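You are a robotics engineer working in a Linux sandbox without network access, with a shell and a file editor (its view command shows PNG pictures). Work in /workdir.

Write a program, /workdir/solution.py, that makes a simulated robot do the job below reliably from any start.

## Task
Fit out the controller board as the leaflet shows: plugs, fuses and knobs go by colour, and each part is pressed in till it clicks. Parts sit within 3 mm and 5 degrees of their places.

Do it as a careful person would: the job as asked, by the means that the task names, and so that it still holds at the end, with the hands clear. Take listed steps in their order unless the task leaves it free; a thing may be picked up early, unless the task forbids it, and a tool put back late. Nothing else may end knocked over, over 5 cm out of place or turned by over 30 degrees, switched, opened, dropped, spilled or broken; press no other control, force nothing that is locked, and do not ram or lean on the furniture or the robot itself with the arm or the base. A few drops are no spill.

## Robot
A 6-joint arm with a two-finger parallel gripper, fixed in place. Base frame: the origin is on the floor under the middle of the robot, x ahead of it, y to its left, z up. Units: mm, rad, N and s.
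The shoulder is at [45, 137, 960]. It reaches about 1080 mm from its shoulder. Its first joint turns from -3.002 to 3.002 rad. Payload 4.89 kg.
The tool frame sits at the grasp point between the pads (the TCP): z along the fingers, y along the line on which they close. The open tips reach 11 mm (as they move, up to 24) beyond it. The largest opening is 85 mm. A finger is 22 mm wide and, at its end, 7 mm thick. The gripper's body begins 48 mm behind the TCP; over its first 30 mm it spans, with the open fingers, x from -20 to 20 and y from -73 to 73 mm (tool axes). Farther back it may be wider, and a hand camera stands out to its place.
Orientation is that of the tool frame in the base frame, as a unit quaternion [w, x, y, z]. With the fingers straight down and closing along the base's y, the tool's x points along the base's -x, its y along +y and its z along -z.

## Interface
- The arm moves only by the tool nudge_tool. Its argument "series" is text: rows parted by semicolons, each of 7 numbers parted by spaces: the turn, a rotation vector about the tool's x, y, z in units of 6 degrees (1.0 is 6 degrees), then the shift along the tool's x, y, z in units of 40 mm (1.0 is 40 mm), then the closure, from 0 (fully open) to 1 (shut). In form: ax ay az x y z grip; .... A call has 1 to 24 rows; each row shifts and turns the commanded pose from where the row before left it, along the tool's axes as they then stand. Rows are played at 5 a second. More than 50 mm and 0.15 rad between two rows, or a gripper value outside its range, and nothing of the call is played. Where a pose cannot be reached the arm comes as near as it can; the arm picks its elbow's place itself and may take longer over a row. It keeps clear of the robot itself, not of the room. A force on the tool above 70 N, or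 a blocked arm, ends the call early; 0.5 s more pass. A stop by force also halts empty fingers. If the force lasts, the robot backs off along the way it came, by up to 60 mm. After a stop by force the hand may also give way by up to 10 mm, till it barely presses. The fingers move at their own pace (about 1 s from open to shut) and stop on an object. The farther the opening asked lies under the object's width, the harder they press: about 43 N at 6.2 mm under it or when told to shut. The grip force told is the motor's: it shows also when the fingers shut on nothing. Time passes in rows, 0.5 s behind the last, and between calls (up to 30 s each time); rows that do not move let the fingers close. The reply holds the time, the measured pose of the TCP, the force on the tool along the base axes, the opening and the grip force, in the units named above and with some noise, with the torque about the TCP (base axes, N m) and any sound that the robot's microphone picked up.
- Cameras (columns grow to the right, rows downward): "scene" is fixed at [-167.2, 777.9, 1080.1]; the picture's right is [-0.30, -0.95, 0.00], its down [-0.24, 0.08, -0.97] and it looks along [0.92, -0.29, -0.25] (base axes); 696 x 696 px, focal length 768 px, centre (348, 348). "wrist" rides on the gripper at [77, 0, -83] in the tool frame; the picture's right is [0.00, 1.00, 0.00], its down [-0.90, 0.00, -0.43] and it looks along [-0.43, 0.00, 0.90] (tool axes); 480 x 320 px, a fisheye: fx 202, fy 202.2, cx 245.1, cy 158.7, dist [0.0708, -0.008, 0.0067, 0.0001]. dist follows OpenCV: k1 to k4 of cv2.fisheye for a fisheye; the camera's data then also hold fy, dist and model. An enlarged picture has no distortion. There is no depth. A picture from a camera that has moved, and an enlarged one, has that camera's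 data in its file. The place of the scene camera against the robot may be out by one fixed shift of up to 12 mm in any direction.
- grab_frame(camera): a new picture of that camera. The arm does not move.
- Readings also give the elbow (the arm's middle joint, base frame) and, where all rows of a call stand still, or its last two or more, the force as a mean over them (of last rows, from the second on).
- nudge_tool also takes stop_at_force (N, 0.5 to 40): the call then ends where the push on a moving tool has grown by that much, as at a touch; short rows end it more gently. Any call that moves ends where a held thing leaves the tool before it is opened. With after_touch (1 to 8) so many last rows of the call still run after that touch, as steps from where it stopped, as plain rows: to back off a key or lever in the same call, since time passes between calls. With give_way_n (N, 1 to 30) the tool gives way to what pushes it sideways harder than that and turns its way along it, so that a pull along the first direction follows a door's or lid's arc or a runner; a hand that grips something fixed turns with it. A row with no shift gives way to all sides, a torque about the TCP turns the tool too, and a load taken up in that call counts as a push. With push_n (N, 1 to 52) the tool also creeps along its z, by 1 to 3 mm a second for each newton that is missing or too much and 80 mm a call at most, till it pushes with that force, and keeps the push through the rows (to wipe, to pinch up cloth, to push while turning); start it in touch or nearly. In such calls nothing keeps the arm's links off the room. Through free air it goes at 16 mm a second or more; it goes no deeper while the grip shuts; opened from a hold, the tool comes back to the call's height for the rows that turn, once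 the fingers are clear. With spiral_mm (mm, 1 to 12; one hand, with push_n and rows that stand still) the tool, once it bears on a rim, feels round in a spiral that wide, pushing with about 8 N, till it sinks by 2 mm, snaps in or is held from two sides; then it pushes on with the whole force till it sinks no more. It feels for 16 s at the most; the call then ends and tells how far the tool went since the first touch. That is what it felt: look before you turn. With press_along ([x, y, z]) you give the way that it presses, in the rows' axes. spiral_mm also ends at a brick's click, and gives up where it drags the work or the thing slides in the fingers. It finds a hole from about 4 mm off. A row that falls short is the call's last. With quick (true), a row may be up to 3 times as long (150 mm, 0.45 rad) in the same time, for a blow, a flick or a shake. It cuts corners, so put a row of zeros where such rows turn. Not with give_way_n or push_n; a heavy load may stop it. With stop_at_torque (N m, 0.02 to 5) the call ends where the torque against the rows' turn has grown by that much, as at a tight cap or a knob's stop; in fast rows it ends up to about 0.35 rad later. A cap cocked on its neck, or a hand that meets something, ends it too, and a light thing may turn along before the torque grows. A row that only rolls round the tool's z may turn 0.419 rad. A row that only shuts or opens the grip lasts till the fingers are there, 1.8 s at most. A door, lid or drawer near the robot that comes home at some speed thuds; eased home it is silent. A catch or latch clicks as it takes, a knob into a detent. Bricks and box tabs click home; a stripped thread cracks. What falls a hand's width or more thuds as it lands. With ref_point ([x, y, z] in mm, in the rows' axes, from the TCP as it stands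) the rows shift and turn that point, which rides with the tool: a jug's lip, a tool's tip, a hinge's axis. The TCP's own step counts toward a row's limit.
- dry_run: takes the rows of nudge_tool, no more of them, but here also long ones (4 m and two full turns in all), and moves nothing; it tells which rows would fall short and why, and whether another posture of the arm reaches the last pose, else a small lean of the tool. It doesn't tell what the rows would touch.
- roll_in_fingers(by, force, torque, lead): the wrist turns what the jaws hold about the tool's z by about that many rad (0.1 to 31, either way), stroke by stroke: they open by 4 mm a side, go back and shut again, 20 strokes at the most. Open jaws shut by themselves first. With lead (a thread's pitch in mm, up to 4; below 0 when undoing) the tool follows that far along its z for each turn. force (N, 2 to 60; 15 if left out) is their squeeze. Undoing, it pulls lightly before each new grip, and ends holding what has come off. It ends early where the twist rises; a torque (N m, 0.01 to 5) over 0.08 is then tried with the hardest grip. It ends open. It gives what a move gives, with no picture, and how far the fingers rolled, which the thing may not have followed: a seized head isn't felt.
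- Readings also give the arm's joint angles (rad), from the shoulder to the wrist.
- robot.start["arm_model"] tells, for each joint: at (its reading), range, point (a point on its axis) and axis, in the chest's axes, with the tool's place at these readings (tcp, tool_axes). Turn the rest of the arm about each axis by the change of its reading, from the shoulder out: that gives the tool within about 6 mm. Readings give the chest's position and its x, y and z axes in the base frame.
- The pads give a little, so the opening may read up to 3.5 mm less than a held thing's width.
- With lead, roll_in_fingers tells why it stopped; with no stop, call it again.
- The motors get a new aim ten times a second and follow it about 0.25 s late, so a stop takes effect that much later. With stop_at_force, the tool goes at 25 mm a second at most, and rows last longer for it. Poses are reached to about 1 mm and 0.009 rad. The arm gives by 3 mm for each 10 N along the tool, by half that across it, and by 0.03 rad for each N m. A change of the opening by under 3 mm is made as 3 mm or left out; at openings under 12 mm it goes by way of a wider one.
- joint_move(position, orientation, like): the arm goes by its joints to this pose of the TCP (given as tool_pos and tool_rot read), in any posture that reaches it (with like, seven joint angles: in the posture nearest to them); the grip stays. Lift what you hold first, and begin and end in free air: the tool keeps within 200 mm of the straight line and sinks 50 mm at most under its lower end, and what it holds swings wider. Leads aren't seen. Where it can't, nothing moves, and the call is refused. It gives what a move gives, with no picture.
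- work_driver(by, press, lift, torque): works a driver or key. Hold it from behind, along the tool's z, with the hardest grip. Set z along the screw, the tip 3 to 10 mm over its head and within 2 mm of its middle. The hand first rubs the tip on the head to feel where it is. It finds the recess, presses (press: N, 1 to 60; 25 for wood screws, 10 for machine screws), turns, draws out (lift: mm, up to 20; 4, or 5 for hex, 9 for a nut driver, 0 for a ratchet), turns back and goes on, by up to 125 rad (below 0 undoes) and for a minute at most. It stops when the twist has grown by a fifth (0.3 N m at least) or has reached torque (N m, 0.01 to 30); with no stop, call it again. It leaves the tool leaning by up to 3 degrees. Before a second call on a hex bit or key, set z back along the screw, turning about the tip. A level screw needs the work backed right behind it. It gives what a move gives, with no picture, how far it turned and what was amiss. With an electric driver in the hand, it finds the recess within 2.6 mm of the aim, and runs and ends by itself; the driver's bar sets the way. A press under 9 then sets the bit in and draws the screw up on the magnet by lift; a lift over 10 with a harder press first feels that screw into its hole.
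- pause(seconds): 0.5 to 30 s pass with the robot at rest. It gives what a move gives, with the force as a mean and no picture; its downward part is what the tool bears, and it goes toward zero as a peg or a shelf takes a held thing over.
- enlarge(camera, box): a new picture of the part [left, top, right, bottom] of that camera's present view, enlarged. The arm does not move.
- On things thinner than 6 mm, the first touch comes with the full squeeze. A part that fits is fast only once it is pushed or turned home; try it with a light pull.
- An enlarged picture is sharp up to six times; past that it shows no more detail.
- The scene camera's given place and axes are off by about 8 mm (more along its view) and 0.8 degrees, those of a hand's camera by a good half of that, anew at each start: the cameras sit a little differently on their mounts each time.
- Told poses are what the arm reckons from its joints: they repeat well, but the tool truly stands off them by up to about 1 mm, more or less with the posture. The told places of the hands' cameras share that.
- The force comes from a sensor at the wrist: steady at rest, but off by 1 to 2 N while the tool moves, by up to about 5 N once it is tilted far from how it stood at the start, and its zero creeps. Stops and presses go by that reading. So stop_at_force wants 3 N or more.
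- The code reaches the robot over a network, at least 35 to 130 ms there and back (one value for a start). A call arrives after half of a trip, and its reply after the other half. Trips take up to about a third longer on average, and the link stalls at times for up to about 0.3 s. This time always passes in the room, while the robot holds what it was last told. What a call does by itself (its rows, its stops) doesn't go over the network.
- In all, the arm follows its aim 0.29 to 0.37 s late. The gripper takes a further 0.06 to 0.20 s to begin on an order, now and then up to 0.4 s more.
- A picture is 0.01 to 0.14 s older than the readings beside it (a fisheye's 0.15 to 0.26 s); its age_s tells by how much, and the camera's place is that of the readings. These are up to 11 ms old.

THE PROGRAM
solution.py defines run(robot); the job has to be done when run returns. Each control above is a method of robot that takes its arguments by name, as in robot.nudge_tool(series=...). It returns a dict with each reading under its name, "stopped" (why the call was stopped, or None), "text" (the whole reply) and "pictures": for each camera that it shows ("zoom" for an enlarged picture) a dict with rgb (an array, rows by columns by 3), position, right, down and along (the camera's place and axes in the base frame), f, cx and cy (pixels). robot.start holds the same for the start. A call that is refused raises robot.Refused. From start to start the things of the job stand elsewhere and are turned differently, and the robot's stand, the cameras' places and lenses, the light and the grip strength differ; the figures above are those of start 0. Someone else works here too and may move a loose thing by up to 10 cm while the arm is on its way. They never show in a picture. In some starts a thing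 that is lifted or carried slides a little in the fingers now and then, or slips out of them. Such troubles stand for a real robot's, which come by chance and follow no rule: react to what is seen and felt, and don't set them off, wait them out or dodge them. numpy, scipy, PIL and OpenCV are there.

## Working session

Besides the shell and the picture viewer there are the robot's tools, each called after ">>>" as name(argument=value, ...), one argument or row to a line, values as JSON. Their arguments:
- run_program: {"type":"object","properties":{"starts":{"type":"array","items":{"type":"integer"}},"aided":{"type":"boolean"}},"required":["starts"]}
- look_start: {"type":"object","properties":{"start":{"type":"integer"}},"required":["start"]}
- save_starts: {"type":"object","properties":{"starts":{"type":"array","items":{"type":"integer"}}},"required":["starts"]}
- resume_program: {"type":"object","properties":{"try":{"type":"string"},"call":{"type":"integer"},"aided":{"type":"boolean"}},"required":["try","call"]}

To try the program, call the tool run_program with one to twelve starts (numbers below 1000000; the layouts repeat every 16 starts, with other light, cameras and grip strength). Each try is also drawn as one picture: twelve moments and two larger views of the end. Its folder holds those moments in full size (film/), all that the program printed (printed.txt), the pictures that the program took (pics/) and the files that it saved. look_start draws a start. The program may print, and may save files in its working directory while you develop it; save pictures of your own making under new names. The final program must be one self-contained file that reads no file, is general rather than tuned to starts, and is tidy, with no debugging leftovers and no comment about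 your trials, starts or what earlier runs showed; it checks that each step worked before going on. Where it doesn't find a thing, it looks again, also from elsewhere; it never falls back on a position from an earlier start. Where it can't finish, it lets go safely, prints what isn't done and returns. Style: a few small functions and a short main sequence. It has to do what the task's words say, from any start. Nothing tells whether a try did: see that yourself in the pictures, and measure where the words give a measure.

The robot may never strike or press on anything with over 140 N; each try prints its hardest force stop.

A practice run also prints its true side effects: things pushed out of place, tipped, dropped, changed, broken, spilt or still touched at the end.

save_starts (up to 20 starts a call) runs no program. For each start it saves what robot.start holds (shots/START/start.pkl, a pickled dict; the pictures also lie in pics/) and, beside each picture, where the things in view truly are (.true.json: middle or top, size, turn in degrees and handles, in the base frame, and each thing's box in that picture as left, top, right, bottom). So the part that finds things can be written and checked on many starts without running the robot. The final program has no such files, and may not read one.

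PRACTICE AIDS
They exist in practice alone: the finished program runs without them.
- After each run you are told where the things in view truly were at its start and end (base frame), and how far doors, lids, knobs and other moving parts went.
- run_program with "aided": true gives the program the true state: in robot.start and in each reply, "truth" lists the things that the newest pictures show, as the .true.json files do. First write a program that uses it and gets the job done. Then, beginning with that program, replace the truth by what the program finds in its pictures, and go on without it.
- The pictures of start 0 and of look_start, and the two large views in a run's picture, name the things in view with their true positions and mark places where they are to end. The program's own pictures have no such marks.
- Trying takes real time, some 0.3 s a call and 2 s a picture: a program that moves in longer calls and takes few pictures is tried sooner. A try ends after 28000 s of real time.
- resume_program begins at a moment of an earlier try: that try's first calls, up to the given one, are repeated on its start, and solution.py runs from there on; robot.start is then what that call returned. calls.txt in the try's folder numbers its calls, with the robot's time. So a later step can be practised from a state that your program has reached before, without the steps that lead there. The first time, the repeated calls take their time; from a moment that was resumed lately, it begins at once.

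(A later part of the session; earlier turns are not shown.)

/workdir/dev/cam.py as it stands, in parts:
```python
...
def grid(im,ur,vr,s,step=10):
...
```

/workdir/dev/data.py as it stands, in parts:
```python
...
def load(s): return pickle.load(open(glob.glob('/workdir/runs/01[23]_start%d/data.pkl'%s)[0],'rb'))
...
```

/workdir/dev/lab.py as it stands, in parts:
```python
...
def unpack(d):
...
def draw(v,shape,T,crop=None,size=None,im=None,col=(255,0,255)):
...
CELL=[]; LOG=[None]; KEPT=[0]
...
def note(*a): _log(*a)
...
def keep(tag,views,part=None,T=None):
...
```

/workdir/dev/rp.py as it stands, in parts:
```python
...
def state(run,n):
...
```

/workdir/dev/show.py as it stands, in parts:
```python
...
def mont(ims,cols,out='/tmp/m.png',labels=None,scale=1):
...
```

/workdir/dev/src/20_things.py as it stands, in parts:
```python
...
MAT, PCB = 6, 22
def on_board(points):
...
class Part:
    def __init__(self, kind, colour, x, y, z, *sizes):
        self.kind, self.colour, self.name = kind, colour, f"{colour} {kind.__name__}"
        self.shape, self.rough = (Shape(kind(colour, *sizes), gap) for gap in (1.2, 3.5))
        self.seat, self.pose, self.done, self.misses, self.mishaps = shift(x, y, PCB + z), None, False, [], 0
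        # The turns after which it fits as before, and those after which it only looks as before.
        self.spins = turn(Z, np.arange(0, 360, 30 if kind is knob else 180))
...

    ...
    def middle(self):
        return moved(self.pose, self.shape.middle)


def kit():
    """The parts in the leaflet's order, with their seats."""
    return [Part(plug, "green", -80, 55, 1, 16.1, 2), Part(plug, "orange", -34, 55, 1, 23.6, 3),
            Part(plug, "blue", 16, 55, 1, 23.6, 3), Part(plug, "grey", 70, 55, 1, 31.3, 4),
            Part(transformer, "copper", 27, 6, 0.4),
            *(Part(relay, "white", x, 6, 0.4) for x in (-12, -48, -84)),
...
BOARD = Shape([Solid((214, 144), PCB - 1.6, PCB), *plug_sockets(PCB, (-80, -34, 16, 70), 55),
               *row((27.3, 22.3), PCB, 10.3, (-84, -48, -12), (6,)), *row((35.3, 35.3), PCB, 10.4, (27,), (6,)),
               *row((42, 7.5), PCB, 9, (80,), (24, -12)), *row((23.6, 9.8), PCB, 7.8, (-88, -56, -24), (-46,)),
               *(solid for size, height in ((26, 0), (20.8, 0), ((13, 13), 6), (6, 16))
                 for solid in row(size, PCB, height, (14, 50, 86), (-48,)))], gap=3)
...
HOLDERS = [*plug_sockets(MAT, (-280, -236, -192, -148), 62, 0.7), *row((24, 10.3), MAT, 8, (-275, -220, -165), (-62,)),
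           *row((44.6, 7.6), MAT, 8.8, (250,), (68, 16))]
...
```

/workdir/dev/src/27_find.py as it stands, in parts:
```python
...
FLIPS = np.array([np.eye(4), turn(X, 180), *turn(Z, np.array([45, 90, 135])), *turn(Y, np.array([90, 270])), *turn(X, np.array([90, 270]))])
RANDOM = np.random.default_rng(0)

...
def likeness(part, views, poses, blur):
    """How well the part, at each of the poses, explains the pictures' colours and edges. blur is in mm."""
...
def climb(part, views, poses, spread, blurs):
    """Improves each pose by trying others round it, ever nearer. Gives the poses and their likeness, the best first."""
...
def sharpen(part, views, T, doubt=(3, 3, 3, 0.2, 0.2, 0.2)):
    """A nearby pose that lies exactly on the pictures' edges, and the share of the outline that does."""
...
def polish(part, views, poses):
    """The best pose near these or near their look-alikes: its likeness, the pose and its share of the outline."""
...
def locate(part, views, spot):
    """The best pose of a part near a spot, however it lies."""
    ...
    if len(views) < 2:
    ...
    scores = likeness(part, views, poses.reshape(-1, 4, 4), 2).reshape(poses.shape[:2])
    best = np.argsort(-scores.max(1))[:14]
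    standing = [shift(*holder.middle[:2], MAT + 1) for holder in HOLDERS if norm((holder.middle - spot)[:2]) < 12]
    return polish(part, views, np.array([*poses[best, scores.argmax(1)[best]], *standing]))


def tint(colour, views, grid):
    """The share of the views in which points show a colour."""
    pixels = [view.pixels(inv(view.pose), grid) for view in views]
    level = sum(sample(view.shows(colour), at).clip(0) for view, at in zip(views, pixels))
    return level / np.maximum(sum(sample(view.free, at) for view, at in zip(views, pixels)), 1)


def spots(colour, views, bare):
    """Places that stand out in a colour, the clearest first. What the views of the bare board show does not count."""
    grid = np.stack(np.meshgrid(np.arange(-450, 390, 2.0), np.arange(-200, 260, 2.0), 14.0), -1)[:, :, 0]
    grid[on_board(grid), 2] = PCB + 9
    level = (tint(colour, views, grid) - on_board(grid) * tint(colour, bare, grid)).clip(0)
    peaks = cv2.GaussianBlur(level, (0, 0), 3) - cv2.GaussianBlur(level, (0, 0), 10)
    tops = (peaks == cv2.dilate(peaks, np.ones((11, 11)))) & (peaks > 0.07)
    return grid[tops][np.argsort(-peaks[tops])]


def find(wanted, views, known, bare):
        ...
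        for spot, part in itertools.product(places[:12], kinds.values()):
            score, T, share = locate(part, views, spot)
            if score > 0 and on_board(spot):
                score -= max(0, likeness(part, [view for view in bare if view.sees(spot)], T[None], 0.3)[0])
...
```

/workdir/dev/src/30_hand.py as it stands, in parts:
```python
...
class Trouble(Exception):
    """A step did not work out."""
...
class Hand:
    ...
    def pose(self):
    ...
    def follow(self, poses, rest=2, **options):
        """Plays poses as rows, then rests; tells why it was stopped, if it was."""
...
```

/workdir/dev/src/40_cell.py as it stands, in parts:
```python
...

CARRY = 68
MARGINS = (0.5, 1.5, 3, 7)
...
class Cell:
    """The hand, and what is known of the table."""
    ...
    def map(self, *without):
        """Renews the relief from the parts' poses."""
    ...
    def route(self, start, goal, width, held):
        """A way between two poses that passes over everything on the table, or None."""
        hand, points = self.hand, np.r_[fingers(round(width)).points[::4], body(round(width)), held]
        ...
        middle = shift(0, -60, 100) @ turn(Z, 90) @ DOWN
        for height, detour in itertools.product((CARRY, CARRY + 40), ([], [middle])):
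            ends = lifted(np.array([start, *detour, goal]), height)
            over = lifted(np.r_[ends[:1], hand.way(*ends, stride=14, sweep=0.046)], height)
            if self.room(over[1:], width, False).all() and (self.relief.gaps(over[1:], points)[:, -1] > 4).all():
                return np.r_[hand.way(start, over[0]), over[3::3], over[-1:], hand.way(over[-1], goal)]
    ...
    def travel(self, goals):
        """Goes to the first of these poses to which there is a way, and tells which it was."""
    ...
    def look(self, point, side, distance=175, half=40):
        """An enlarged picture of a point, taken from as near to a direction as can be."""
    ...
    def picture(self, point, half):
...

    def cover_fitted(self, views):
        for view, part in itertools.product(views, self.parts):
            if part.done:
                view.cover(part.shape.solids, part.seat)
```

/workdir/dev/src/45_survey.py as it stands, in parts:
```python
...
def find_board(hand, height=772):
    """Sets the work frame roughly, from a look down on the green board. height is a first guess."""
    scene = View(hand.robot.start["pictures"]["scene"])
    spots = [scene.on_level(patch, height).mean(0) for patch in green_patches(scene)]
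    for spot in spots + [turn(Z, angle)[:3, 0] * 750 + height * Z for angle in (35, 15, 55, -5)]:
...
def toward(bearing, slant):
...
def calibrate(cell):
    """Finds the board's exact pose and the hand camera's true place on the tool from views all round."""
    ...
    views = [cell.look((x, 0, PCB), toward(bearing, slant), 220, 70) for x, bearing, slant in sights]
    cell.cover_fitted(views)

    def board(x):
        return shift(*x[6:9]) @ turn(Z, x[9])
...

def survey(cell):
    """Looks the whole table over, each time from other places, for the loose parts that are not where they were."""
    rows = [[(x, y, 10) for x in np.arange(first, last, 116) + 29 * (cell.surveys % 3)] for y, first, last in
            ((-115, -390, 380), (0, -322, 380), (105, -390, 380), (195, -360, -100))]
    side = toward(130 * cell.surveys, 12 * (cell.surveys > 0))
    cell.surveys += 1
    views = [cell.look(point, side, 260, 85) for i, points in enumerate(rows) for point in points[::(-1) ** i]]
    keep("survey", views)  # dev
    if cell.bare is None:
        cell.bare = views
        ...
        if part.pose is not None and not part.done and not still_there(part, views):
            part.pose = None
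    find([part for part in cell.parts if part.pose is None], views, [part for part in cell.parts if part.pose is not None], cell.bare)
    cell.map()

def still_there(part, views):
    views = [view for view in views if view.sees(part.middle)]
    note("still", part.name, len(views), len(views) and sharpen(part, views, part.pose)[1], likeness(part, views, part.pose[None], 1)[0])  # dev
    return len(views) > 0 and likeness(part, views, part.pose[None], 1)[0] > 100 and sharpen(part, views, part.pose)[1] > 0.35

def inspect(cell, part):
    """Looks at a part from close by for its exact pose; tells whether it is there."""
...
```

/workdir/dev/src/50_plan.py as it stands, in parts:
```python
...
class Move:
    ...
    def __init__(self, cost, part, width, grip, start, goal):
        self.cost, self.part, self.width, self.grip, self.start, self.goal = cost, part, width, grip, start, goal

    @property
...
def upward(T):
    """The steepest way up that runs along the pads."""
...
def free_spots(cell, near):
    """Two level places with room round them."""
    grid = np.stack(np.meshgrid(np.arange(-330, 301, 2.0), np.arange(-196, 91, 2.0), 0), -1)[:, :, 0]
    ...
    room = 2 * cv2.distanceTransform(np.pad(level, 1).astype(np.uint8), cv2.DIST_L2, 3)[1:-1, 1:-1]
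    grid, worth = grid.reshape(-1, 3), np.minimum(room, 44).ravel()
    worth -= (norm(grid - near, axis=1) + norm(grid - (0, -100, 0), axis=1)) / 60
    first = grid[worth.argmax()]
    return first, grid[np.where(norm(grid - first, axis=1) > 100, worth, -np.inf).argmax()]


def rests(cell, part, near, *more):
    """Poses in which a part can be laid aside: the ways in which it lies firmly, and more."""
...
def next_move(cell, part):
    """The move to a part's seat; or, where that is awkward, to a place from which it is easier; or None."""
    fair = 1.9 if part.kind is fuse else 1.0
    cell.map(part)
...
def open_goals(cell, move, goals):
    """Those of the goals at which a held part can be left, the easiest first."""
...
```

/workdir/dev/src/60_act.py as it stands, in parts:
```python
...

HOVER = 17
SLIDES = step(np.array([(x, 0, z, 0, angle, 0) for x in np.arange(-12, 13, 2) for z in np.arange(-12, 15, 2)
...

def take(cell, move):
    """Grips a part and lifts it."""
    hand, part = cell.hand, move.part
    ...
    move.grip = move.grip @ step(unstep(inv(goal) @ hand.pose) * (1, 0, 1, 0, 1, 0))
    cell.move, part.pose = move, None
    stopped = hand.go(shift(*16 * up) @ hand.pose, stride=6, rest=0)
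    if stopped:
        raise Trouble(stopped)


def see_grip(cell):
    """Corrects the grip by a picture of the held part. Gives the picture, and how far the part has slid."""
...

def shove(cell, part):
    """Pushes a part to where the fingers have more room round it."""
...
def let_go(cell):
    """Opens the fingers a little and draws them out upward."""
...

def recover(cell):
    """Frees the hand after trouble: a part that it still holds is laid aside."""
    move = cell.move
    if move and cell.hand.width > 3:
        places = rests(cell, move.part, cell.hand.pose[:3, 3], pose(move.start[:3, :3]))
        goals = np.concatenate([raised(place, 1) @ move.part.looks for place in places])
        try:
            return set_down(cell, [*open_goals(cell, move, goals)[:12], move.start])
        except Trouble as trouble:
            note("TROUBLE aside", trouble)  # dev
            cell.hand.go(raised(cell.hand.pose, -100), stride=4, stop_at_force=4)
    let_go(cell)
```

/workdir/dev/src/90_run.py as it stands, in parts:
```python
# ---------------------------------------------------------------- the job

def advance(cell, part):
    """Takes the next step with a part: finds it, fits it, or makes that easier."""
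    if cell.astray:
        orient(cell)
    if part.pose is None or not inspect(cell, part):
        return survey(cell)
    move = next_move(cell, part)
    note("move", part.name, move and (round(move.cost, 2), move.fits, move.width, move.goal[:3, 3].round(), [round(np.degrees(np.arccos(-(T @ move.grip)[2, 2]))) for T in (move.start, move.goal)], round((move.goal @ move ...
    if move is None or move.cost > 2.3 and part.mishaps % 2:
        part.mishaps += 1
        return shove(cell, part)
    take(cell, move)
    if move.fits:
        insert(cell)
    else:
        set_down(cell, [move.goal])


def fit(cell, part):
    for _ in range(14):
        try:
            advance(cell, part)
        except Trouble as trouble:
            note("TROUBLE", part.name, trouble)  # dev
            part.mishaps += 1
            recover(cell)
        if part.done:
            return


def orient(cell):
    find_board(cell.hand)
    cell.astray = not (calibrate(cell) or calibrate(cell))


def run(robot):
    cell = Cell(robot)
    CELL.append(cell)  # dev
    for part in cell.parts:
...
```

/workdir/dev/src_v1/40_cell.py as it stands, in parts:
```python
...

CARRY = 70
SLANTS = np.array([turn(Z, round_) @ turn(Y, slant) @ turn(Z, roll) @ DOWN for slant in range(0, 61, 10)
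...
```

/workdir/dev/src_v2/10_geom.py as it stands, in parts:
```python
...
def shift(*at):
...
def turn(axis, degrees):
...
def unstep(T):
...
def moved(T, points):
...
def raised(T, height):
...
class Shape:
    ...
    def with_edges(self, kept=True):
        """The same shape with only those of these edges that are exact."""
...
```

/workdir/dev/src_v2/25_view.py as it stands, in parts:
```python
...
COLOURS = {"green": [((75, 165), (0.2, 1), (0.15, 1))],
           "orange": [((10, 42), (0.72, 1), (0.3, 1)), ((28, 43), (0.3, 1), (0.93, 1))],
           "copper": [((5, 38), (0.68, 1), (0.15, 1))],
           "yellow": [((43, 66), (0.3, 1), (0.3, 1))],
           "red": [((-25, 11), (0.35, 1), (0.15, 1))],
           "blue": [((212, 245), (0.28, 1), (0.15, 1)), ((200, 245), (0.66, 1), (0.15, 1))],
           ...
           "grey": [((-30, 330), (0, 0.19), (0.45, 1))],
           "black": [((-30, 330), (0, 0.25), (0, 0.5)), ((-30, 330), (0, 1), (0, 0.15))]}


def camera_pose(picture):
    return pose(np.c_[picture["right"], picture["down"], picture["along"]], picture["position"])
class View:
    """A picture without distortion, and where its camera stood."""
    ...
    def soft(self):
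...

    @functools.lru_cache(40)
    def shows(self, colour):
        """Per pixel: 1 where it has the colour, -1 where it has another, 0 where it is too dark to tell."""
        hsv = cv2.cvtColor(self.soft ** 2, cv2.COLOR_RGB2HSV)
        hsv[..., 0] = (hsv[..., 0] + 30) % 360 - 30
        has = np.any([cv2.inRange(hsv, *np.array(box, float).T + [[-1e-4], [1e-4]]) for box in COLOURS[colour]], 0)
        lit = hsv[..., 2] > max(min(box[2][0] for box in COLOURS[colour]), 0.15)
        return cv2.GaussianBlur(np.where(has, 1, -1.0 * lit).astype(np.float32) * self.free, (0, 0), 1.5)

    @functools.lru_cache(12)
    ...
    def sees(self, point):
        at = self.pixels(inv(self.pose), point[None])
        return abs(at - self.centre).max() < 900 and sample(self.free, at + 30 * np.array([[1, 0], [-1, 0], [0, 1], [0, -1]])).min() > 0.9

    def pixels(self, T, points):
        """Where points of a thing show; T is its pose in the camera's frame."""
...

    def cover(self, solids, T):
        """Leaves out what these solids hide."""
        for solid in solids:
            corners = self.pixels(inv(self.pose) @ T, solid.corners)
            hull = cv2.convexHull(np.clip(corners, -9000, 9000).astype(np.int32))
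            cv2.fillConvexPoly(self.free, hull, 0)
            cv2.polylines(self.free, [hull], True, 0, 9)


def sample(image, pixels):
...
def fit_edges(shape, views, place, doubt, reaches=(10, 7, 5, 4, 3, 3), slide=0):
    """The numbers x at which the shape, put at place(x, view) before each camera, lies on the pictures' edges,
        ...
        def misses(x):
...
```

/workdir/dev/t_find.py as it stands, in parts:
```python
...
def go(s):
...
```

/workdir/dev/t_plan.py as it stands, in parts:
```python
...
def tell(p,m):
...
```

View /tmp/m.png

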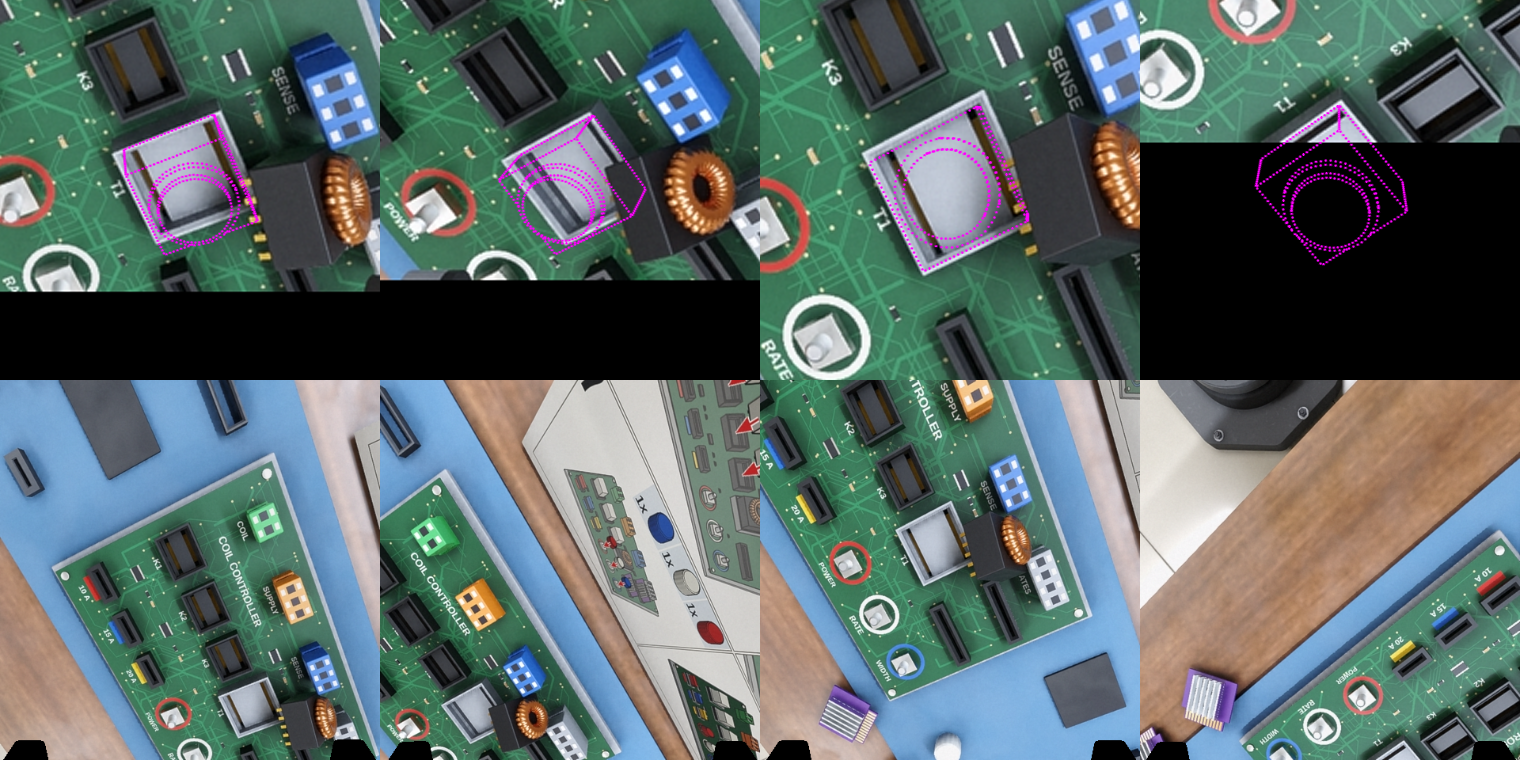

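```bash
cd /workdir/dev; cp -r src src_v3; python3 - <<'EOF'
import re
def sub(f,a,b):
    s=open('src/'+f).read(); assert s.count(a)==1,(f,a,s.count(a)); open('src/'+f,'w').write(s.replace(a,b))

# ---- views
sub('25_view.py','''    @functools.lru_cache(40)
    def shows(self, colour):
        """Per pixel: 1 where it has the colour, -1 where it has another, 0 where it is too dark to tell."""
        hsv = cv2.cvtColor(self.soft ** 2, cv2.COLOR_RGB2HSV)
        hsv[..., 0] = (hsv[..., 0] + 30) % 360 - 30
        has = np.any([cv2.inRange(hsv, *np.array(box, float).T + [[-1e-4], [1e-4]]) for box in COLOURS[colour]], 0)
        lit = hsv[..., 2] > max(min(box[2][0] for box in COLOURS[colour]), 0.15)
        return cv2.GaussianBlur(np.where(has, 1, -1.0 * lit).astype(np.float32) * self.free, (0, 0), 1.5)
''','''    def has(self, boxes):
        hsv = cv2.cvtColor(self.soft ** 2, cv2.COLOR_RGB2HSV)
        hsv[..., 0] = (hsv[..., 0] + 30) % 360 - 30
        return np.any([cv2.inRange(hsv, *np.array(box, float).T + [[-1e-4], [1e-4]]) for box in boxes], 0)

    @functools.lru_cache(40)
    def shows(self, colour):
        """Per pixel: 1 where it has the colour, -1 where it has another, 0 where it is too dark to tell."""
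        lit = self.soft.max(2) ** 2 > max(min(box[2][0] for box in COLOURS[colour]), 0.15)
        return cv2.GaussianBlur(np.where(self.has(COLOURS[colour]), 1, -1.0 * lit).astype(np.float32) * self.free, (0, 0), 1.5)
''')
sub('25_view.py','''        return abs(at - self.centre).max() < 900 and sample(self.free, at + 30 * np.array([[1, 0], [-1, 0], [0, 1], [0, -1]])).min() > 0.9
''','''        inside = (at > 25).all() and (at < np.array(self.free.shape[::-1]) - 25).all()
        return inside and sample(self.free, at + list(itertools.product(range(-24, 25, 8), repeat=2))).mean() > 0.4
''')
sub('25_view.py','''    def cover(self, solids, T):
        """Leaves out what these solids hide."""
        for solid in solids:
            corners = self.pixels(inv(self.pose) @ T, solid.corners)
            hull = cv2.convexHull(np.clip(corners, -9000, 9000).astype(np.int32))
            cv2.fillConvexPoly(self.free, hull, 0)
            cv2.polylines(self.free, [hull], True, 0, 9)
''','''    def cover(self, solids, T, spared=()):
        """Leaves out what these solids hide, but for pixels in the spared ranges of colour."""
        free = np.ones_like(self.free)
        for solid in solids:
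            corners = self.pixels(inv(self.pose) @ T, solid.corners)
            hull = cv2.convexHull(np.clip(corners, -9000, 9000).astype(np.int32))
            cv2.fillConvexPoly(free, hull, 0)
            cv2.polylines(free, [hull], True, 0, 9)
        if len(spared) and not free.all():
            free |= cv2.dilate(cv2.erode(self.has(spared).astype(np.uint8), np.ones((5, 5))), np.ones((7, 7)))
        self.free &= free
''')
sub('25_view.py','''def camera_pose(picture):''','''AKIN = [{"red", "orange", "copper", "yellow"}, {"blue", "purple"}]


def camera_pose(picture):''')
sub('25_view.py','''(0, 0.15))]}


AKIN''','''(0, 0.15))]}
AKIN''')
sub('40_cell.py','''    def cover_fitted(self, views):
        for view, part in itertools.product(views, self.parts):
            if part.done:
                view.cover(part.shape.solids, part.seat)''','''    def cover_fitted(self, views, sought=None):
        """Leaves the fitted parts out of pictures, but not where a sought part's colour shows in front of them."""
        for view, part in itertools.product(views, self.parts):
            if part.done:
                distinct = sought and any(sought.colour in group and part.colour not in group for group in AKIN)
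                view.cover(part.shape.solids, part.seat, COLOURS[sought.colour] if distinct else ())''')

# ---- route
sub('40_cell.py','itertools.product((CARRY, CARRY + 40), ([], [middle]))','itertools.product((32, 50, 72, 110) if len(held) else (CARRY, 110), ([], [middle]))')
sub('40_cell.py','[:, -1] > 4).all():','[:, -1] > 7).all():')
sub('40_cell.py','CARRY = 68','CARRY = 70')
sub('40_cell.py','that passes over everything on the table, or None."""','that passes over everything on the table, low if a part is held; or None."""')
sub('40_cell.py','''for height, detour in itertools.product(''','''for detour, height in itertools.product(([], [middle]), ''')
sub('40_cell.py',''' else (CARRY, 110), ([], [middle]))''',''' else (CARRY, 110))''')

# ---- finding
sub('27_find.py','''RANDOM = np''','''TUMBLES = pose(Rotation.random(700, random_state=0).as_matrix())
RANDOM = np''')
sub('27_find.py','''    best = np.argsort(-scores.max(1))[:14]
    standing = [shift(*holder.middle[:2], MAT + 1) for holder in HOLDERS if norm((holder.middle - spot)[:2]) < 12]
    return polish(part, views, np.array([*poses[best, scores.argmax(1)[best]], *standing]))
''','''    best = np.argsort(-scores.max(1))[:14]
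    standing = [shift(*holder.middle[:2], MAT + 1) for holder in HOLDERS] + [raised(part.seat, 1), raised(part.seat, 8)]
    poses = [*poses[best, scores.argmax(1)[best]], *(T for T in standing if norm(T[:2, 3] - spot[:2]) < 14)]
    if part.mishaps:
        poses.extend(tumbled(part, views, spot))
    return polish(part, views, np.array(poses))


def tumbled(part, views, spot):
    """The likeliest poses of a part that may have come to rest aslant, with its coloured bulk at a spot."""
    bulk = np.mean([solid.middle for solid in part.shape.solids if solid.colour == part.colour], 0)
    spots_ = pose(at=[spot + height * Z + (moved(part.pose, bulk) - spot if part.pose is not None else 0) for height in (-8, 0, 8)])
    poses = (spots_[:, None] @ TUMBLES @ shift(*-bulk)).reshape(-1, 4, 4)
    poses = poses[np.argsort(-likeness(part, views, poses, 2.5))[:30]]
    return climb(part, views, poses, np.array([3, 3, 3, 0.15, 0.15, 0.15]), (2, 2, 2))[0][:8]
''')
sub('27_find.py','''    grid = np.stack(np.meshgrid(np.arange(-450, 390, 2.0), np.arange(-200, 260, 2.0), 14.0), -1)[:, :, 0]
    grid[on_board(grid), 2] = PCB + 9
    level = (tint(colour, views, grid) - on_board(grid) * tint(colour, bare, grid)).clip(0)
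    peaks = cv2.GaussianBlur(level, (0, 0), 3) - cv2.GaussianBlur(level, (0, 0), 10)
    tops''','''    grid = np.stack(np.meshgrid(np.arange(-450, 390, 2.0), np.arange(-200, 260, 2.0), 0), -1)[:, :, 0]
    peaks = np.zeros(grid.shape[:2])
    for off, on in ((14, PCB + 6), (26, PCB + 16), (26, PCB + 28)):
        layer = np.dstack([grid[..., :2], np.where(on_board(grid), on, off)])
        level = (tint(colour, views, layer) - on_board(grid) * tint(colour, bare, layer)).clip(0)
        level = cv2.GaussianBlur(level, (0, 0), 3) - cv2.GaussianBlur(level, (0, 0), 10)
        grid[level > peaks], peaks = layer[level > peaks], np.maximum(peaks, level)
    tops''')

# ---- survey
sub('45_survey.py','''    scene = View(hand.robot.start["pictures"]["scene"])
''','''    hand.frame = np.eye(4)
    scene = View(hand.robot.grab_frame(camera="scene")["pictures"]["scene"])
''')
sub('45_survey.py','''def survey(cell):
    """Looks the whole table over, each time from other places, for the loose parts that are not where they were."""''','''def survey(cell, sought):
    """Looks for a part, and for others that are not where they were: first round where it was lost, then all over
    the table, each time from other places."""''')
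sub('45_survey.py','''    side = toward(130 * cell.surveys, 12 * (cell.surveys > 0))
    cell.surveys += 1
    views = [cell.look(point, side, 260, 85) for i, points in enumerate(rows) for point in points[::(-1) ** i]]
    keep("survey", views)  # dev
''','''    points = [point for i, points in enumerate(rows) for point in points[::(-1) ** i]]
    if sought.lost is not None:
        points = [point for point in points if norm((point - sought.lost)[:2]) < 185]
    side = toward(130 * cell.surveys, 12 * (cell.surveys > 0))
    cell.surveys, sought.lost = cell.surveys + 1, None
    views = [cell.look(point, side, 260, 85) for point in points]
    keep("survey", views, sought)  # dev
''')
sub('45_survey.py','''    cell.cover_fitted(views)
    for part in cell.parts:
        if part.pose is not None and not part.done and not still_there(part, views):''','''    cell.cover_fitted(views, sought)
    for part in cell.parts:
        if part.pose is not None and not part.done and gone(part, views):''')
sub('45_survey.py','''def still_there(part, views):''','''def gone(part, views):''')
sub('45_survey.py','''    return len(views) > 0 and likeness(part, views, part.pose[None], 1)[0] > 100 and sharpen(part, views, part.pose)[1] > 0.35''',
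'''    return len(views) > 1 and (likeness(part, views, part.pose[None], 1)[0] < 50 or sharpen(part, views, part.pose)[1] < 0.3)''')
sub('45_survey.py','''    score, T, share = locate(part, views, spot)
    note("inspect"''','''    keep("inspect0", views, part) if part.mishaps else 0  # dev
    cell.cover_fitted(views, part)
    score, T, share = locate(part, views, spot)
    note("inspect"''')
sub('45_survey.py','''        part.pose = None
        part.misses.append(spot)''','''        part.pose, part.lost = None, spot
        part.misses.append(spot)''')
sub('20_things.py','''self.seat, self.pose, self.done, self.misses, self.mishaps = shift(x, y, PCB + z), None, False, [], 0''',
'''self.seat, self.pose, self.done, self.mishaps, self.shifts = shift(x, y, PCB + z), None, False, 0, 0
        self.lost, self.misses = None, []  # where it went missing, and where it was looked at in vain''')
sub('20_things.py','''        return moved(self.pose, self.shape.middle)
''','''        return moved(self.pose, self.shape.middle)

    @property
    def sunk(self):
        """Whether it has dropped all the way into its socket."""
        off = (inv(self.seat) @ self.pose)[:3]
        return norm(off[:2, 3]) < 2 and off[2, 3] < 2.4 and off[2, 2] > 0.99
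''')

# ---- plan
sub('50_plan.py','''        self.cost, self.part, self.width, self.grip, self.start, self.goal = cost, part, width, grip, start, goal
''','''        self.cost, self.part, self.width, self.start, self.goal = cost, part, width, start, goal
        self.grip = self.planned = grip
''')
sub('50_plan.py','''    """Two level places with room round them."""''','''    """Level places with room round them, rather away from the table's edge."""''')
sub('50_plan.py','''np.minimum(room, 44).ravel()
    worth -= (norm(grid - near, axis=1) + norm(grid - (0, -100, 0), axis=1)) / 60
    first = grid[worth.argmax()]
    return first, grid[np.where(norm(grid - first, axis=1) > 100, worth, -np.inf).argmax()]
''','''np.minimum(room, 32).ravel()
    worth -= (norm(grid - near, axis=1) + norm(grid - (0, -100, 0), axis=1)) / 60 + (-100 - grid[:, 1]).clip(0) / 6
    for _ in range(3):
        spot = grid[worth.argmax()]
        worth[norm(grid - spot, axis=1) < 100] = -np.inf
        yield spot
''')
sub('50_plan.py','fair = 1.9 if part.kind is fuse else 1.0','fair = (1.9 if part.kind is fuse else 1.0) + 0.3 * part.shifts')

s=open('src/60_act.py').read()
s=s.replace(s[s.index('HOVER = 17'):s.index('def take(')],'''HOVER = 21
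SLIDES = pose(at=[(x, 0, z) for x in np.arange(-10, 11, 2.5) for z in np.arange(-7.5, 13, 2.5)])


''')
s=s.replace('"""Grips a part and lifts it."""','"""Grips a part."""')
s=s.replace('''    cell.move, part.pose = move, None
    stopped = hand.go(shift(*16 * up) @ hand.pose, stride=6, rest=0)
''','''    cell.move, part.pose = move, None


def lift(hand):
    stopped = hand.go(shift(*16 * upward(hand.pose)) @ hand.pose, stride=6, rest=0)
''')
s=s.replace(s[s.index('def see_grip('):s.index('def shove(')],'''def see_grip(cell, wary):
    """Corrects the grip by a picture of the held part. Gives the picture, and how far the part has slid."""
    hand, move = cell.hand, cell.move
    part, expected = move.part, hand.pose @ inv(move.grip)
    view = cell.picture(moved(expected, part.shape.middle) - 8 * Z, 55)
    seen, share = sharpen(part, [view], expected, (1, 1, 1, 0.008, 0.008, 0.008))
    shares = [share]  # dev
    if wary or share < 0.5:
        fits = [sharpen(part, [view], T, (1, 1, 1, 0.025, 0.025, 0.025)) for T in hand.pose @ SLIDES @ inv(move.grip)]
        best = max(fits, key=lambda fit: fit[1] - 0.015 * norm((fit[0] - expected)[:, 3]))
        shares.append(best[1])  # dev
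        if best[1] > max(share + 0.1, 0.65):
            seen, share = best
    note("in hand", [round(float(s), 2) for s in shares], unstep(inv(expected) @ seen) * (1, 1, 1, 57, 57, 57))  # dev
    keep("hand", [view], part, seen)  # dev
    if share < 0.35 or not -3.5 < hand.width - move.width < 1.5:
        raise Trouble("the part does not sit in the fingers as it should")
    move.grip = inv(seen) @ hand.pose
    view.cover(part.shape.solids, seen)
    return view, norm((seen - expected)[:, 3])


def see_seat(cell, view):
    """Where the board round the held part's seat shows against where it was thought to be; the frame follows half way."""
    cell.cover_fitted([view])
    near = BOARD.with_edges(norm(BOARD.points - cell.move.part.seat[:3, 3], axis=1) < 48)
    x, share = fit_edges(near, [view], lambda x, view: inv(view.pose) @ shift(*x), np.array([1, 1, 0.4]))
    note("board", round(share, 2), x)  # dev
    keep("board", [view], None, shift(*x))  # dev
    if share < 0.3:
        cell.astray = True
        raise Trouble("the board is not where it was")
    cell.hand.frame = cell.hand.frame @ shift(*x[:2] / 2, 0)
    return shift(*x[:2] / 2, x[2])


def hover(cell, goals, height=HOVER):
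    """Brings the held part over the first of the goals that the arm can get to."""
    move = cell.move
    move.goal = goals[cell.travel(raised(goal, height) @ move.grip for goal in goals)]


def push(hand, depth, force):
    hand.go(raised(hand.pose, -depth - 0.55 * force), stride=1.6, stop_at_force=force)


def press_in(cell, seat, force):
    """Lowers the held part until it bears, and presses it if it has found its way in; tells whether it clicked home."""
    hand, entry = cell.hand, cell.move.part.entry
    goal, clicks = seat @ cell.move.grip, hand.clicks

    def height():
        return hand.pose[2, 3] - goal[2, 3]

    hand.follow([*hand.way(hand.pose, raised(goal, 13), stride=2), *hand.way(raised(goal, 13), raised(goal, -3), stride=1.2)], stop_at_force=4)
    note("touch", hand.pose[:3, 3] - goal[:3, 3])  # dev
    if entry < height() < entry + 4 and hand.width > 3:  # feel round for the way in, bearing lightly
        low = raised(goal, height() - 2.5)
        hand.follow([*(shift(*turn(Z, 45 * i)[:3, 0] * (0.8 + 0.04 * i)) @ low for i in range(17)), low])
        hand.go(raised(goal, -3), stride=1.2, stop_at_force=4)
        note("felt", hand.pose[:3, 3] - goal[:3, 3])  # dev
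    if height() < entry and hand.width > 3:
        push(hand, height(), force)
        note("pressed", hand.pose[:3, 3] - goal[:3, 3], hand.clicks - clicks)  # dev
    return hand.clicks > clicks


def insert(cell):
    """Fits the held part into its socket, looking and trying again where it does not go in."""
    hand, move = cell.hand, cell.move
    part = move.part
    hover(cell, [move.goal])
    for attempt, aside in enumerate((0, 0, 1.5, -1.5)):
        view, slid = see_grip(cell, attempt > (part.kind is transformer))
        if slid > 3:
            hover(cell, open_goals(cell, move, raised(part.seat, 1) @ part.spins))
            view, slid = see_grip(cell, False)
        seat = see_seat(cell, view) @ raised(move.goal, -1)
        sight = (view.pose - seat)[:2, 3]
        if press_in(cell, shift(*aside * sight / norm(sight), 0) @ seat, part.force + 2 * attempt):
            return
        if hand.go(raised(seat, HOVER + 1) @ move.grip, stride=5) or hand.width < 3:
            raise Trouble("the part was lost over its socket")
        if part.kind is transformer:  # its pins cannot be seen from above, and fit only one way round
            move.grip = turn(Z, 90) @ move.grip
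            hover(cell, open_goals(cell, move, raised(part.seat, 1) @ part.spins))
    raise Trouble("the part does not go in")


def set_down(cell, goals):
    """Leaves the held part on the table."""
    hand, move = cell.hand, cell.move
    hover(cell, goals, 26)
    hand.go(raised(move.goal, 5) @ move.grip, stride=3, stop_at_force=4) or hand.go(raised(move.goal, -4) @ move.grip, stride=1.5, stop_at_force=3)
    move.part.pose = hand.pose @ inv(move.grip)
    move.part.shifts += 1


''')
s=s.replace(s[s.index('def recover('):],'''def recover(cell):
    """Frees the hand after trouble: a part that it still holds is laid aside."""
    hand, move = cell.hand, cell.move
    if move and hand.width > 3:
        move.grip = move.planned
        places = rests(cell, move.part, hand.pose[:3, 3], pose(move.start[:3, :3]))
        goals = np.array([raised(place, 1) @ look for place in places for look in move.part.looks])
        try:
            set_down(cell, [*open_goals(cell, move, goals)[:12], move.start])
        except Trouble as trouble:
            note("TROUBLE aside", trouble)  # dev
            if hand.width > 3:
                hand.go(raised(hand.pose, -100), stride=4, stop_at_force=4)
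    if move:
        move.part.lost = hand.pose[:3, 3]
    let_go(cell)
''')
open('src/60_act.py','w').write(s)

open('src/90_run.py','w').write('''# ---------------------------------------------------------------- the job

def orient(cell):
    """Finds the board, or finds it again."""
    old = cell.hand.frame
    if not (cell.surveys and calibrate(cell)):
        find_board(cell.hand)
        if not (calibrate(cell) or calibrate(cell)):
            raise Trouble("the board does not look as it should")
    if cell.surveys:
        cell.leaflet = inv(cell.hand.frame) @ old @ cell.leaflet
    cell.astray = False
    cell.map()


def advance(cell, part):
    """Takes the next step with a part: finds it, fits it, or makes that easier."""
    if cell.astray:
        orient(cell)
    if part.pose is None or not inspect(cell, part):
        return survey(cell, part)
    move, sunk = next_move(cell, part), part.sunk
    note("move", part.name, move and (round(float(move.cost), 2), bool(move.fits), move.width, move.goal[:3, 3].round(), [round(np.degrees(np.arccos(-(T @ move.grip)[2, 2]))) for T in (move.start, move.goal)], round(float((move.goal @ move.grip)[2, 0]), 1)))  # dev
    if move is None or move.cost > 2.3 and part.mishaps % 2:
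        part.mishaps += 1
        return shove(cell, part)
    take(cell, move)
    if sunk:
        push(cell.hand, 2, part.force)
    else:
        lift(cell.hand)
        meddle(cell)  # dev
        insert(cell) if move.fits else set_down(cell, [move.goal])
    if sunk or move.fits:
        part.pose, part.done = part.seat, True
    let_go(cell)


def fit(cell, part):
    """Goes on with a part until it is in, or cannot be found, or will not go."""
    unseen = 0
    for _ in range(24):
        try:
            advance(cell, part)
        except Trouble as trouble:
            note("TROUBLE", part.name, trouble)  # dev
            part.mishaps += 1
            recover(cell)
        unseen = unseen + 1 if part.pose is None else 0
        if part.done or unseen > 4:
            return


def run(robot):
    cell = Cell(robot)
    CELL.append(cell)  # dev
    for part in cell.parts:
        fit(cell, part)
    print("Not done:", [part.name for part in cell.parts if not part.done])
    print(cell.hand.reading["time_s"], time.process_time(), [part.mishaps for part in cell.parts], cell.surveys)  # dev
''')
EOF
cat >> lab.py <<'EOF'
def meddle(cell): pass
EOF
cat t_plan.py; grep -n "def route" -A18 src/40_cell.py
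```

```text
exec(open('rp.py').read().split('if __name')[0]); exec(open('t_find.py').read().split('def go')[0])
C={**pickle.load(open('close0.pkl','rb')),**pickle.load(open('close1.pkl','rb'))}
C[10,4]=R[10,4]
class Fake:
    def __init__(s,n): s.start=pickle.load(open('/workdir/shots/%d/start.pkl'%(n%16),'rb'))
def setup(s):
    cell=Cell(Fake(s)); cell.hand.frame=load(s)['frame']
    for i in range(16): cell.parts[IDX[i]].pose=C[s,i][0]
    return cell
def tell(p,m):
    if m is None: return '%s NONE at %s up %s'%(p.name,p.middle.round(),p.pose[2,:3])
    a,b=m.start@m.grip,m.goal@m.grip
    return '%s %.2f w%d %d/%d%s'%(p.name[:2]+p.kind.__name__[:2],m.cost,m.width,np.degrees(np.arccos(-a[2,2])),np.degrees(np.arccos(-b[2,2])),' e%d'%np.degrees(np.arccos((b@(.6,0,-.8,0))[2]))+'xyz'[abs(m.grip[:3,1]).argmax()]+'b%d'%overlap(m)[1][3])
if sys.argv[0].endswith('t_plan.py'):
  for s in STARTS[int(sys.argv[1])::2]:
    cell=setup(s); line=[]; t=time.time(); n=0
    for p in cell.parts:
        t0=time.time(); m=next_move(cell,p); txt=tell(p,m); m0=m
        for k in range(2):
            if m and not m.fits: old=p.pose; p.pose=raised(m.goal,-1); m=next_move(cell,p); txt+=' -> '+tell(p,m)
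        if not m or m0.cost>1 or m.cost>1: line.append(txt)
        n+=m is not m0
        p.pose=p.seat
    print(s,n,'%.0fs'%(time.time()-t),' | '.join(line),flush=True)
31:    def route(self, start, goal, width, held):
32-        """A way between two poses that passes over everything on the table, low if a part is held; or None."""
33-        hand, points = self.hand, np.r_[fingers(round(width)).points[::4], body(round(width)), held]
34-
35-        def lifted(poses, height):
36-            return pose(at=np.outer(np.maximum(0, height - moved(poses, points)[..., 2].min(1)), Z)) @ poses
37-
38-        middle = shift(0, -60, 100) @ turn(Z, 90) @ DOWN
39-        for detour, height in itertools.product(([], [middle]), (32, 50, 72, 110) if len(held) else (CARRY, 110)):
40-            ends = lifted(np.array([start, *detour, goal]), height)
41-            over = lifted(np.r_[ends[:1], hand.way(*ends, stride=14, sweep=0.046)], height)
42-            if self.room(over[1:], width, False).all() and (self.relief.gaps(over[1:], points)[:, -1] > 7).all():
43-                return np.r_[hand.way(start, over[0]), over[3::3], over[-1:], hand.way(over[-1], goal)]
44-        return None
45-
46-    def travel(self, goals):
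47-        """Goes to the first of these poses to which there is a way, and tells which it was."""
48-        for index, goal in enumerate(goals):
49-            way = self.route(self.hand.pose, goal, self.hand.width, self.move.held if self.move else np.zeros((0, 3)))
```

```bash
cd /workdir/dev; export OMP_NUM_THREADS=1 OPENBLAS_NUM_THREADS=1; python3 - <<'EOF'
def sub(f,a,b):
    s=open('src/'+f).read(); assert s.count(a)==1,(f,a,s.count(a)); open('src/'+f,'w').write(s.replace(a,b))
sub('27_find.py','''    spots_ = pose(at=[spot + height * Z + (moved(part.pose, bulk) - spot if part.pose is not None else 0) for height in (-8, 0, 8)])
    poses = (spots_[:, None] @ TUMBLES''','''    poses = (pose(at=spot + np.outer((-8, 0, 8), Z))[:, None] @ TUMBLES''')
sub('27_find.py','''    if part.mishaps:
''','''    if part.pose is not None:
        poses.append(part.pose)
    if part.mishaps:
''')
EOF
cat > /tmp/b.py <<'EOF'
exec(open('rp.py').read().split("if __name__")[0])
bare=[unpack(d) for d in pickle.load(open('/workdir/runs/019_start200/k001.pkl','rb'))['views']]
ims=[]
for n in (28,29,30):
  cell,p,k=state('019_start200',n); views=[unpack(d) for d in k['views']]; p=cell.parts[4]; p.mishaps=1
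  cell.cover_fitted(views,p); t=time.time()
  sp=spots('copper',views,bare); print(sp[:14])
  for s in sp[:14]:
    if on_board(s): r=locate(p,views,s); print(s,r[0],r[2],r[1] is not None and (moved(r[1],p.shape.middle),r[1][:3,2]),time.time()-t)
    if r[1] is not None: ims+=[draw(v,p.shape,r[1],70,300) for v in views if v.sees(s)][:5]
mont(ims,5)
EOF
python3 /tmp/b.py; (python3 t_plan.py 0 > /tmp/p0.txt & python3 t_plan.py 1 > /tmp/p1.txt; wait); cat /tmp/p0.txt /tmp/p1.txt | cut -c1-420
```

```text
[[46. 48. 50.]]
[46. 48. 50.] 686.1276245117188 0.812873 (array([42.23, 38.95, 43.91]), array([-0.02,  0.93,  0.38])) 4.023677110671997
[[ 46.  48.  38.]
 [ 98. 182.  14.]]
[46. 48. 38.] 816.72314453125 0.8184084 (array([42.25, 38.76, 44.15]), array([-0.02,  0.93,  0.37])) 3.874680757522583
[[44. 48. 50.]]
[44. 48. 50.] 714.4973754882812 0.83005935 (array([42.28, 38.78, 43.63]), array([-0.  ,  0.92,  0.39])) 3.9086053371429443
16 8 38s red fuse NONE at [-182. -111.    3.] up [-0.03  1.    0.04] | blfu 0.73 w19 1/0 e36xb13 -> blfu 1.95 w19 59/29 e66xb0 | yefu 0.81 w19 1/0 e36xb13 -> yefu 1.59 w19 45/45 e8xb2
2 5 27s blfu 1.69 w19 1/0 e36xb2 -> blfu 1.60 w19 45/45 e8xb2 | yefu 1.15 w19 0/0 e36xb8 -> yefu 1.64 w19 45/45 e8xb2
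4 6 38s refu 0.62 w19 1/0 e36xb13 -> refu 1.89 w19 59/29 e66xb0
6 8 42s blfu 1.06 w19 0/0 e36xb10 -> blfu 1.95 w19 54/34 e71xb2 | yefu 1.22 w19 0/0 e36xb7 -> yefu 1.95 w19 59/29 e66xb0
8 3 22s blfu 1.67 w19 46/54 e18xb0 | yefu 1.69 w19 45/45 e8xb2
10 6 28s refu 0.66 w19 0/0 e36xb10 -> refu 1.89 w19 59/29 e66xb0 | blfu 1.76 w19 44/45 e8xb2
12 1 15s refu 1.00 w19 1/0 e36xb10 -> refu 1.59 w19 45/45 e8xb2 | yefu 1.76 w19 44/45 e8xb2
14 7 77s refu 0.73 w19 0/0 e36xb15 -> refu 1.91 w19 59/29 e66xb0 | blfu 0.68 w19 1/0 e36xb15 -> blfu 1.94 w19 59/29 e66xb0 | yefu 1.20 w19 0/0 e36xb6 -> yefu 1.95 w19 54/34 e71xb2
33 9 59s refu 3.02 w19 1/0 e36xb1 -> refu 0.53 w19 0/0 e36xb13 -> refu 1.90 w19 59/29 e66xb0 | blfu 1.11 w19 1/0 e36xb5 -> blfu 1.95 w19 59/29 e66xb0 | yefu 0.63 w19 0/0 e36xb13 -> yefu 1.95 w19 54/34 e71xb2
3 5 32s refu 0.83 w19 18/0 e36xb11 -> refu 1.58 w19 45/45 e8xb2 | blfu 3.42 w19 14/15 e51zb0 -> blfu 1.71 w19 40/50 e13xb0 | yefu 2.77 w19 2/0 e36xb0 -> yefu 1.59 w19 45/45 e8xb2
5 7 28s refu 2.56 w19 0/0 e36zb0 -> refu 0.54 w19 0/0 e36xb13 -> refu 1.64 w19 65/24 e61xb0 | blfu 0.59 w19 0/0 e36xb13 -> blfu 1.60 w19 45/45 e8xb2 | yefu 0.99 w19 20/0 e36xb11 -> yefu 1.59 w19 45/45 e8xb2
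23 5 16s refu 1.62 w19 45/45 e8xb2 | blfu 1.01 w19 0/0 e36xb14 -> blfu 1.59 w19 45/45 e8xb2 | yefu 0.66 w19 1/0 e36xb13 -> yefu 1.59 w19 45/45 e8xb2
9 10 47s refu 0.56 w19 2/0 e36xb12 -> refu 1.89 w19 59/29 e66xb0 | blfu 2.76 w19 1/0 e36zb0 -> blfu 1.94 w19 59/29 e66xb0 | yefu 1.33 w19 14/15 e51xb1 -> yefu 1.94 w19 59/29 e66xb0
11 6 29s refu 0.79 w19 1/0 e36xb12 -> refu 1.59 w19 45/45 e8xb2 | blfu 1.83 w19 0/0 e36xb4 -> blfu 1.76 w19 40/50 e13xb0 | yefu 1.57 w19 44/45 e8xb2
13 3 26s refu 2.61 w19 0/0 e36zb0 -> refu 1.62 w19 45/45 e8xb2 | blfu 0.60 w19 1/0 e36xb13 -> blfu 1.59 w19 45/45 e8xb2 | yefu 1.89 w19 41/50 e13xb0
15 5 34s refu 1.76 w19 58/29 e66xb4 | blfu 0.60 w19 1/0 e36xb13 -> blfu 1.61 w19 45/45 e8xb2 | yefu 2.05 w19 0/0 e36xb0 -> yefu 1.59 w19 45/45 e8xb2
```

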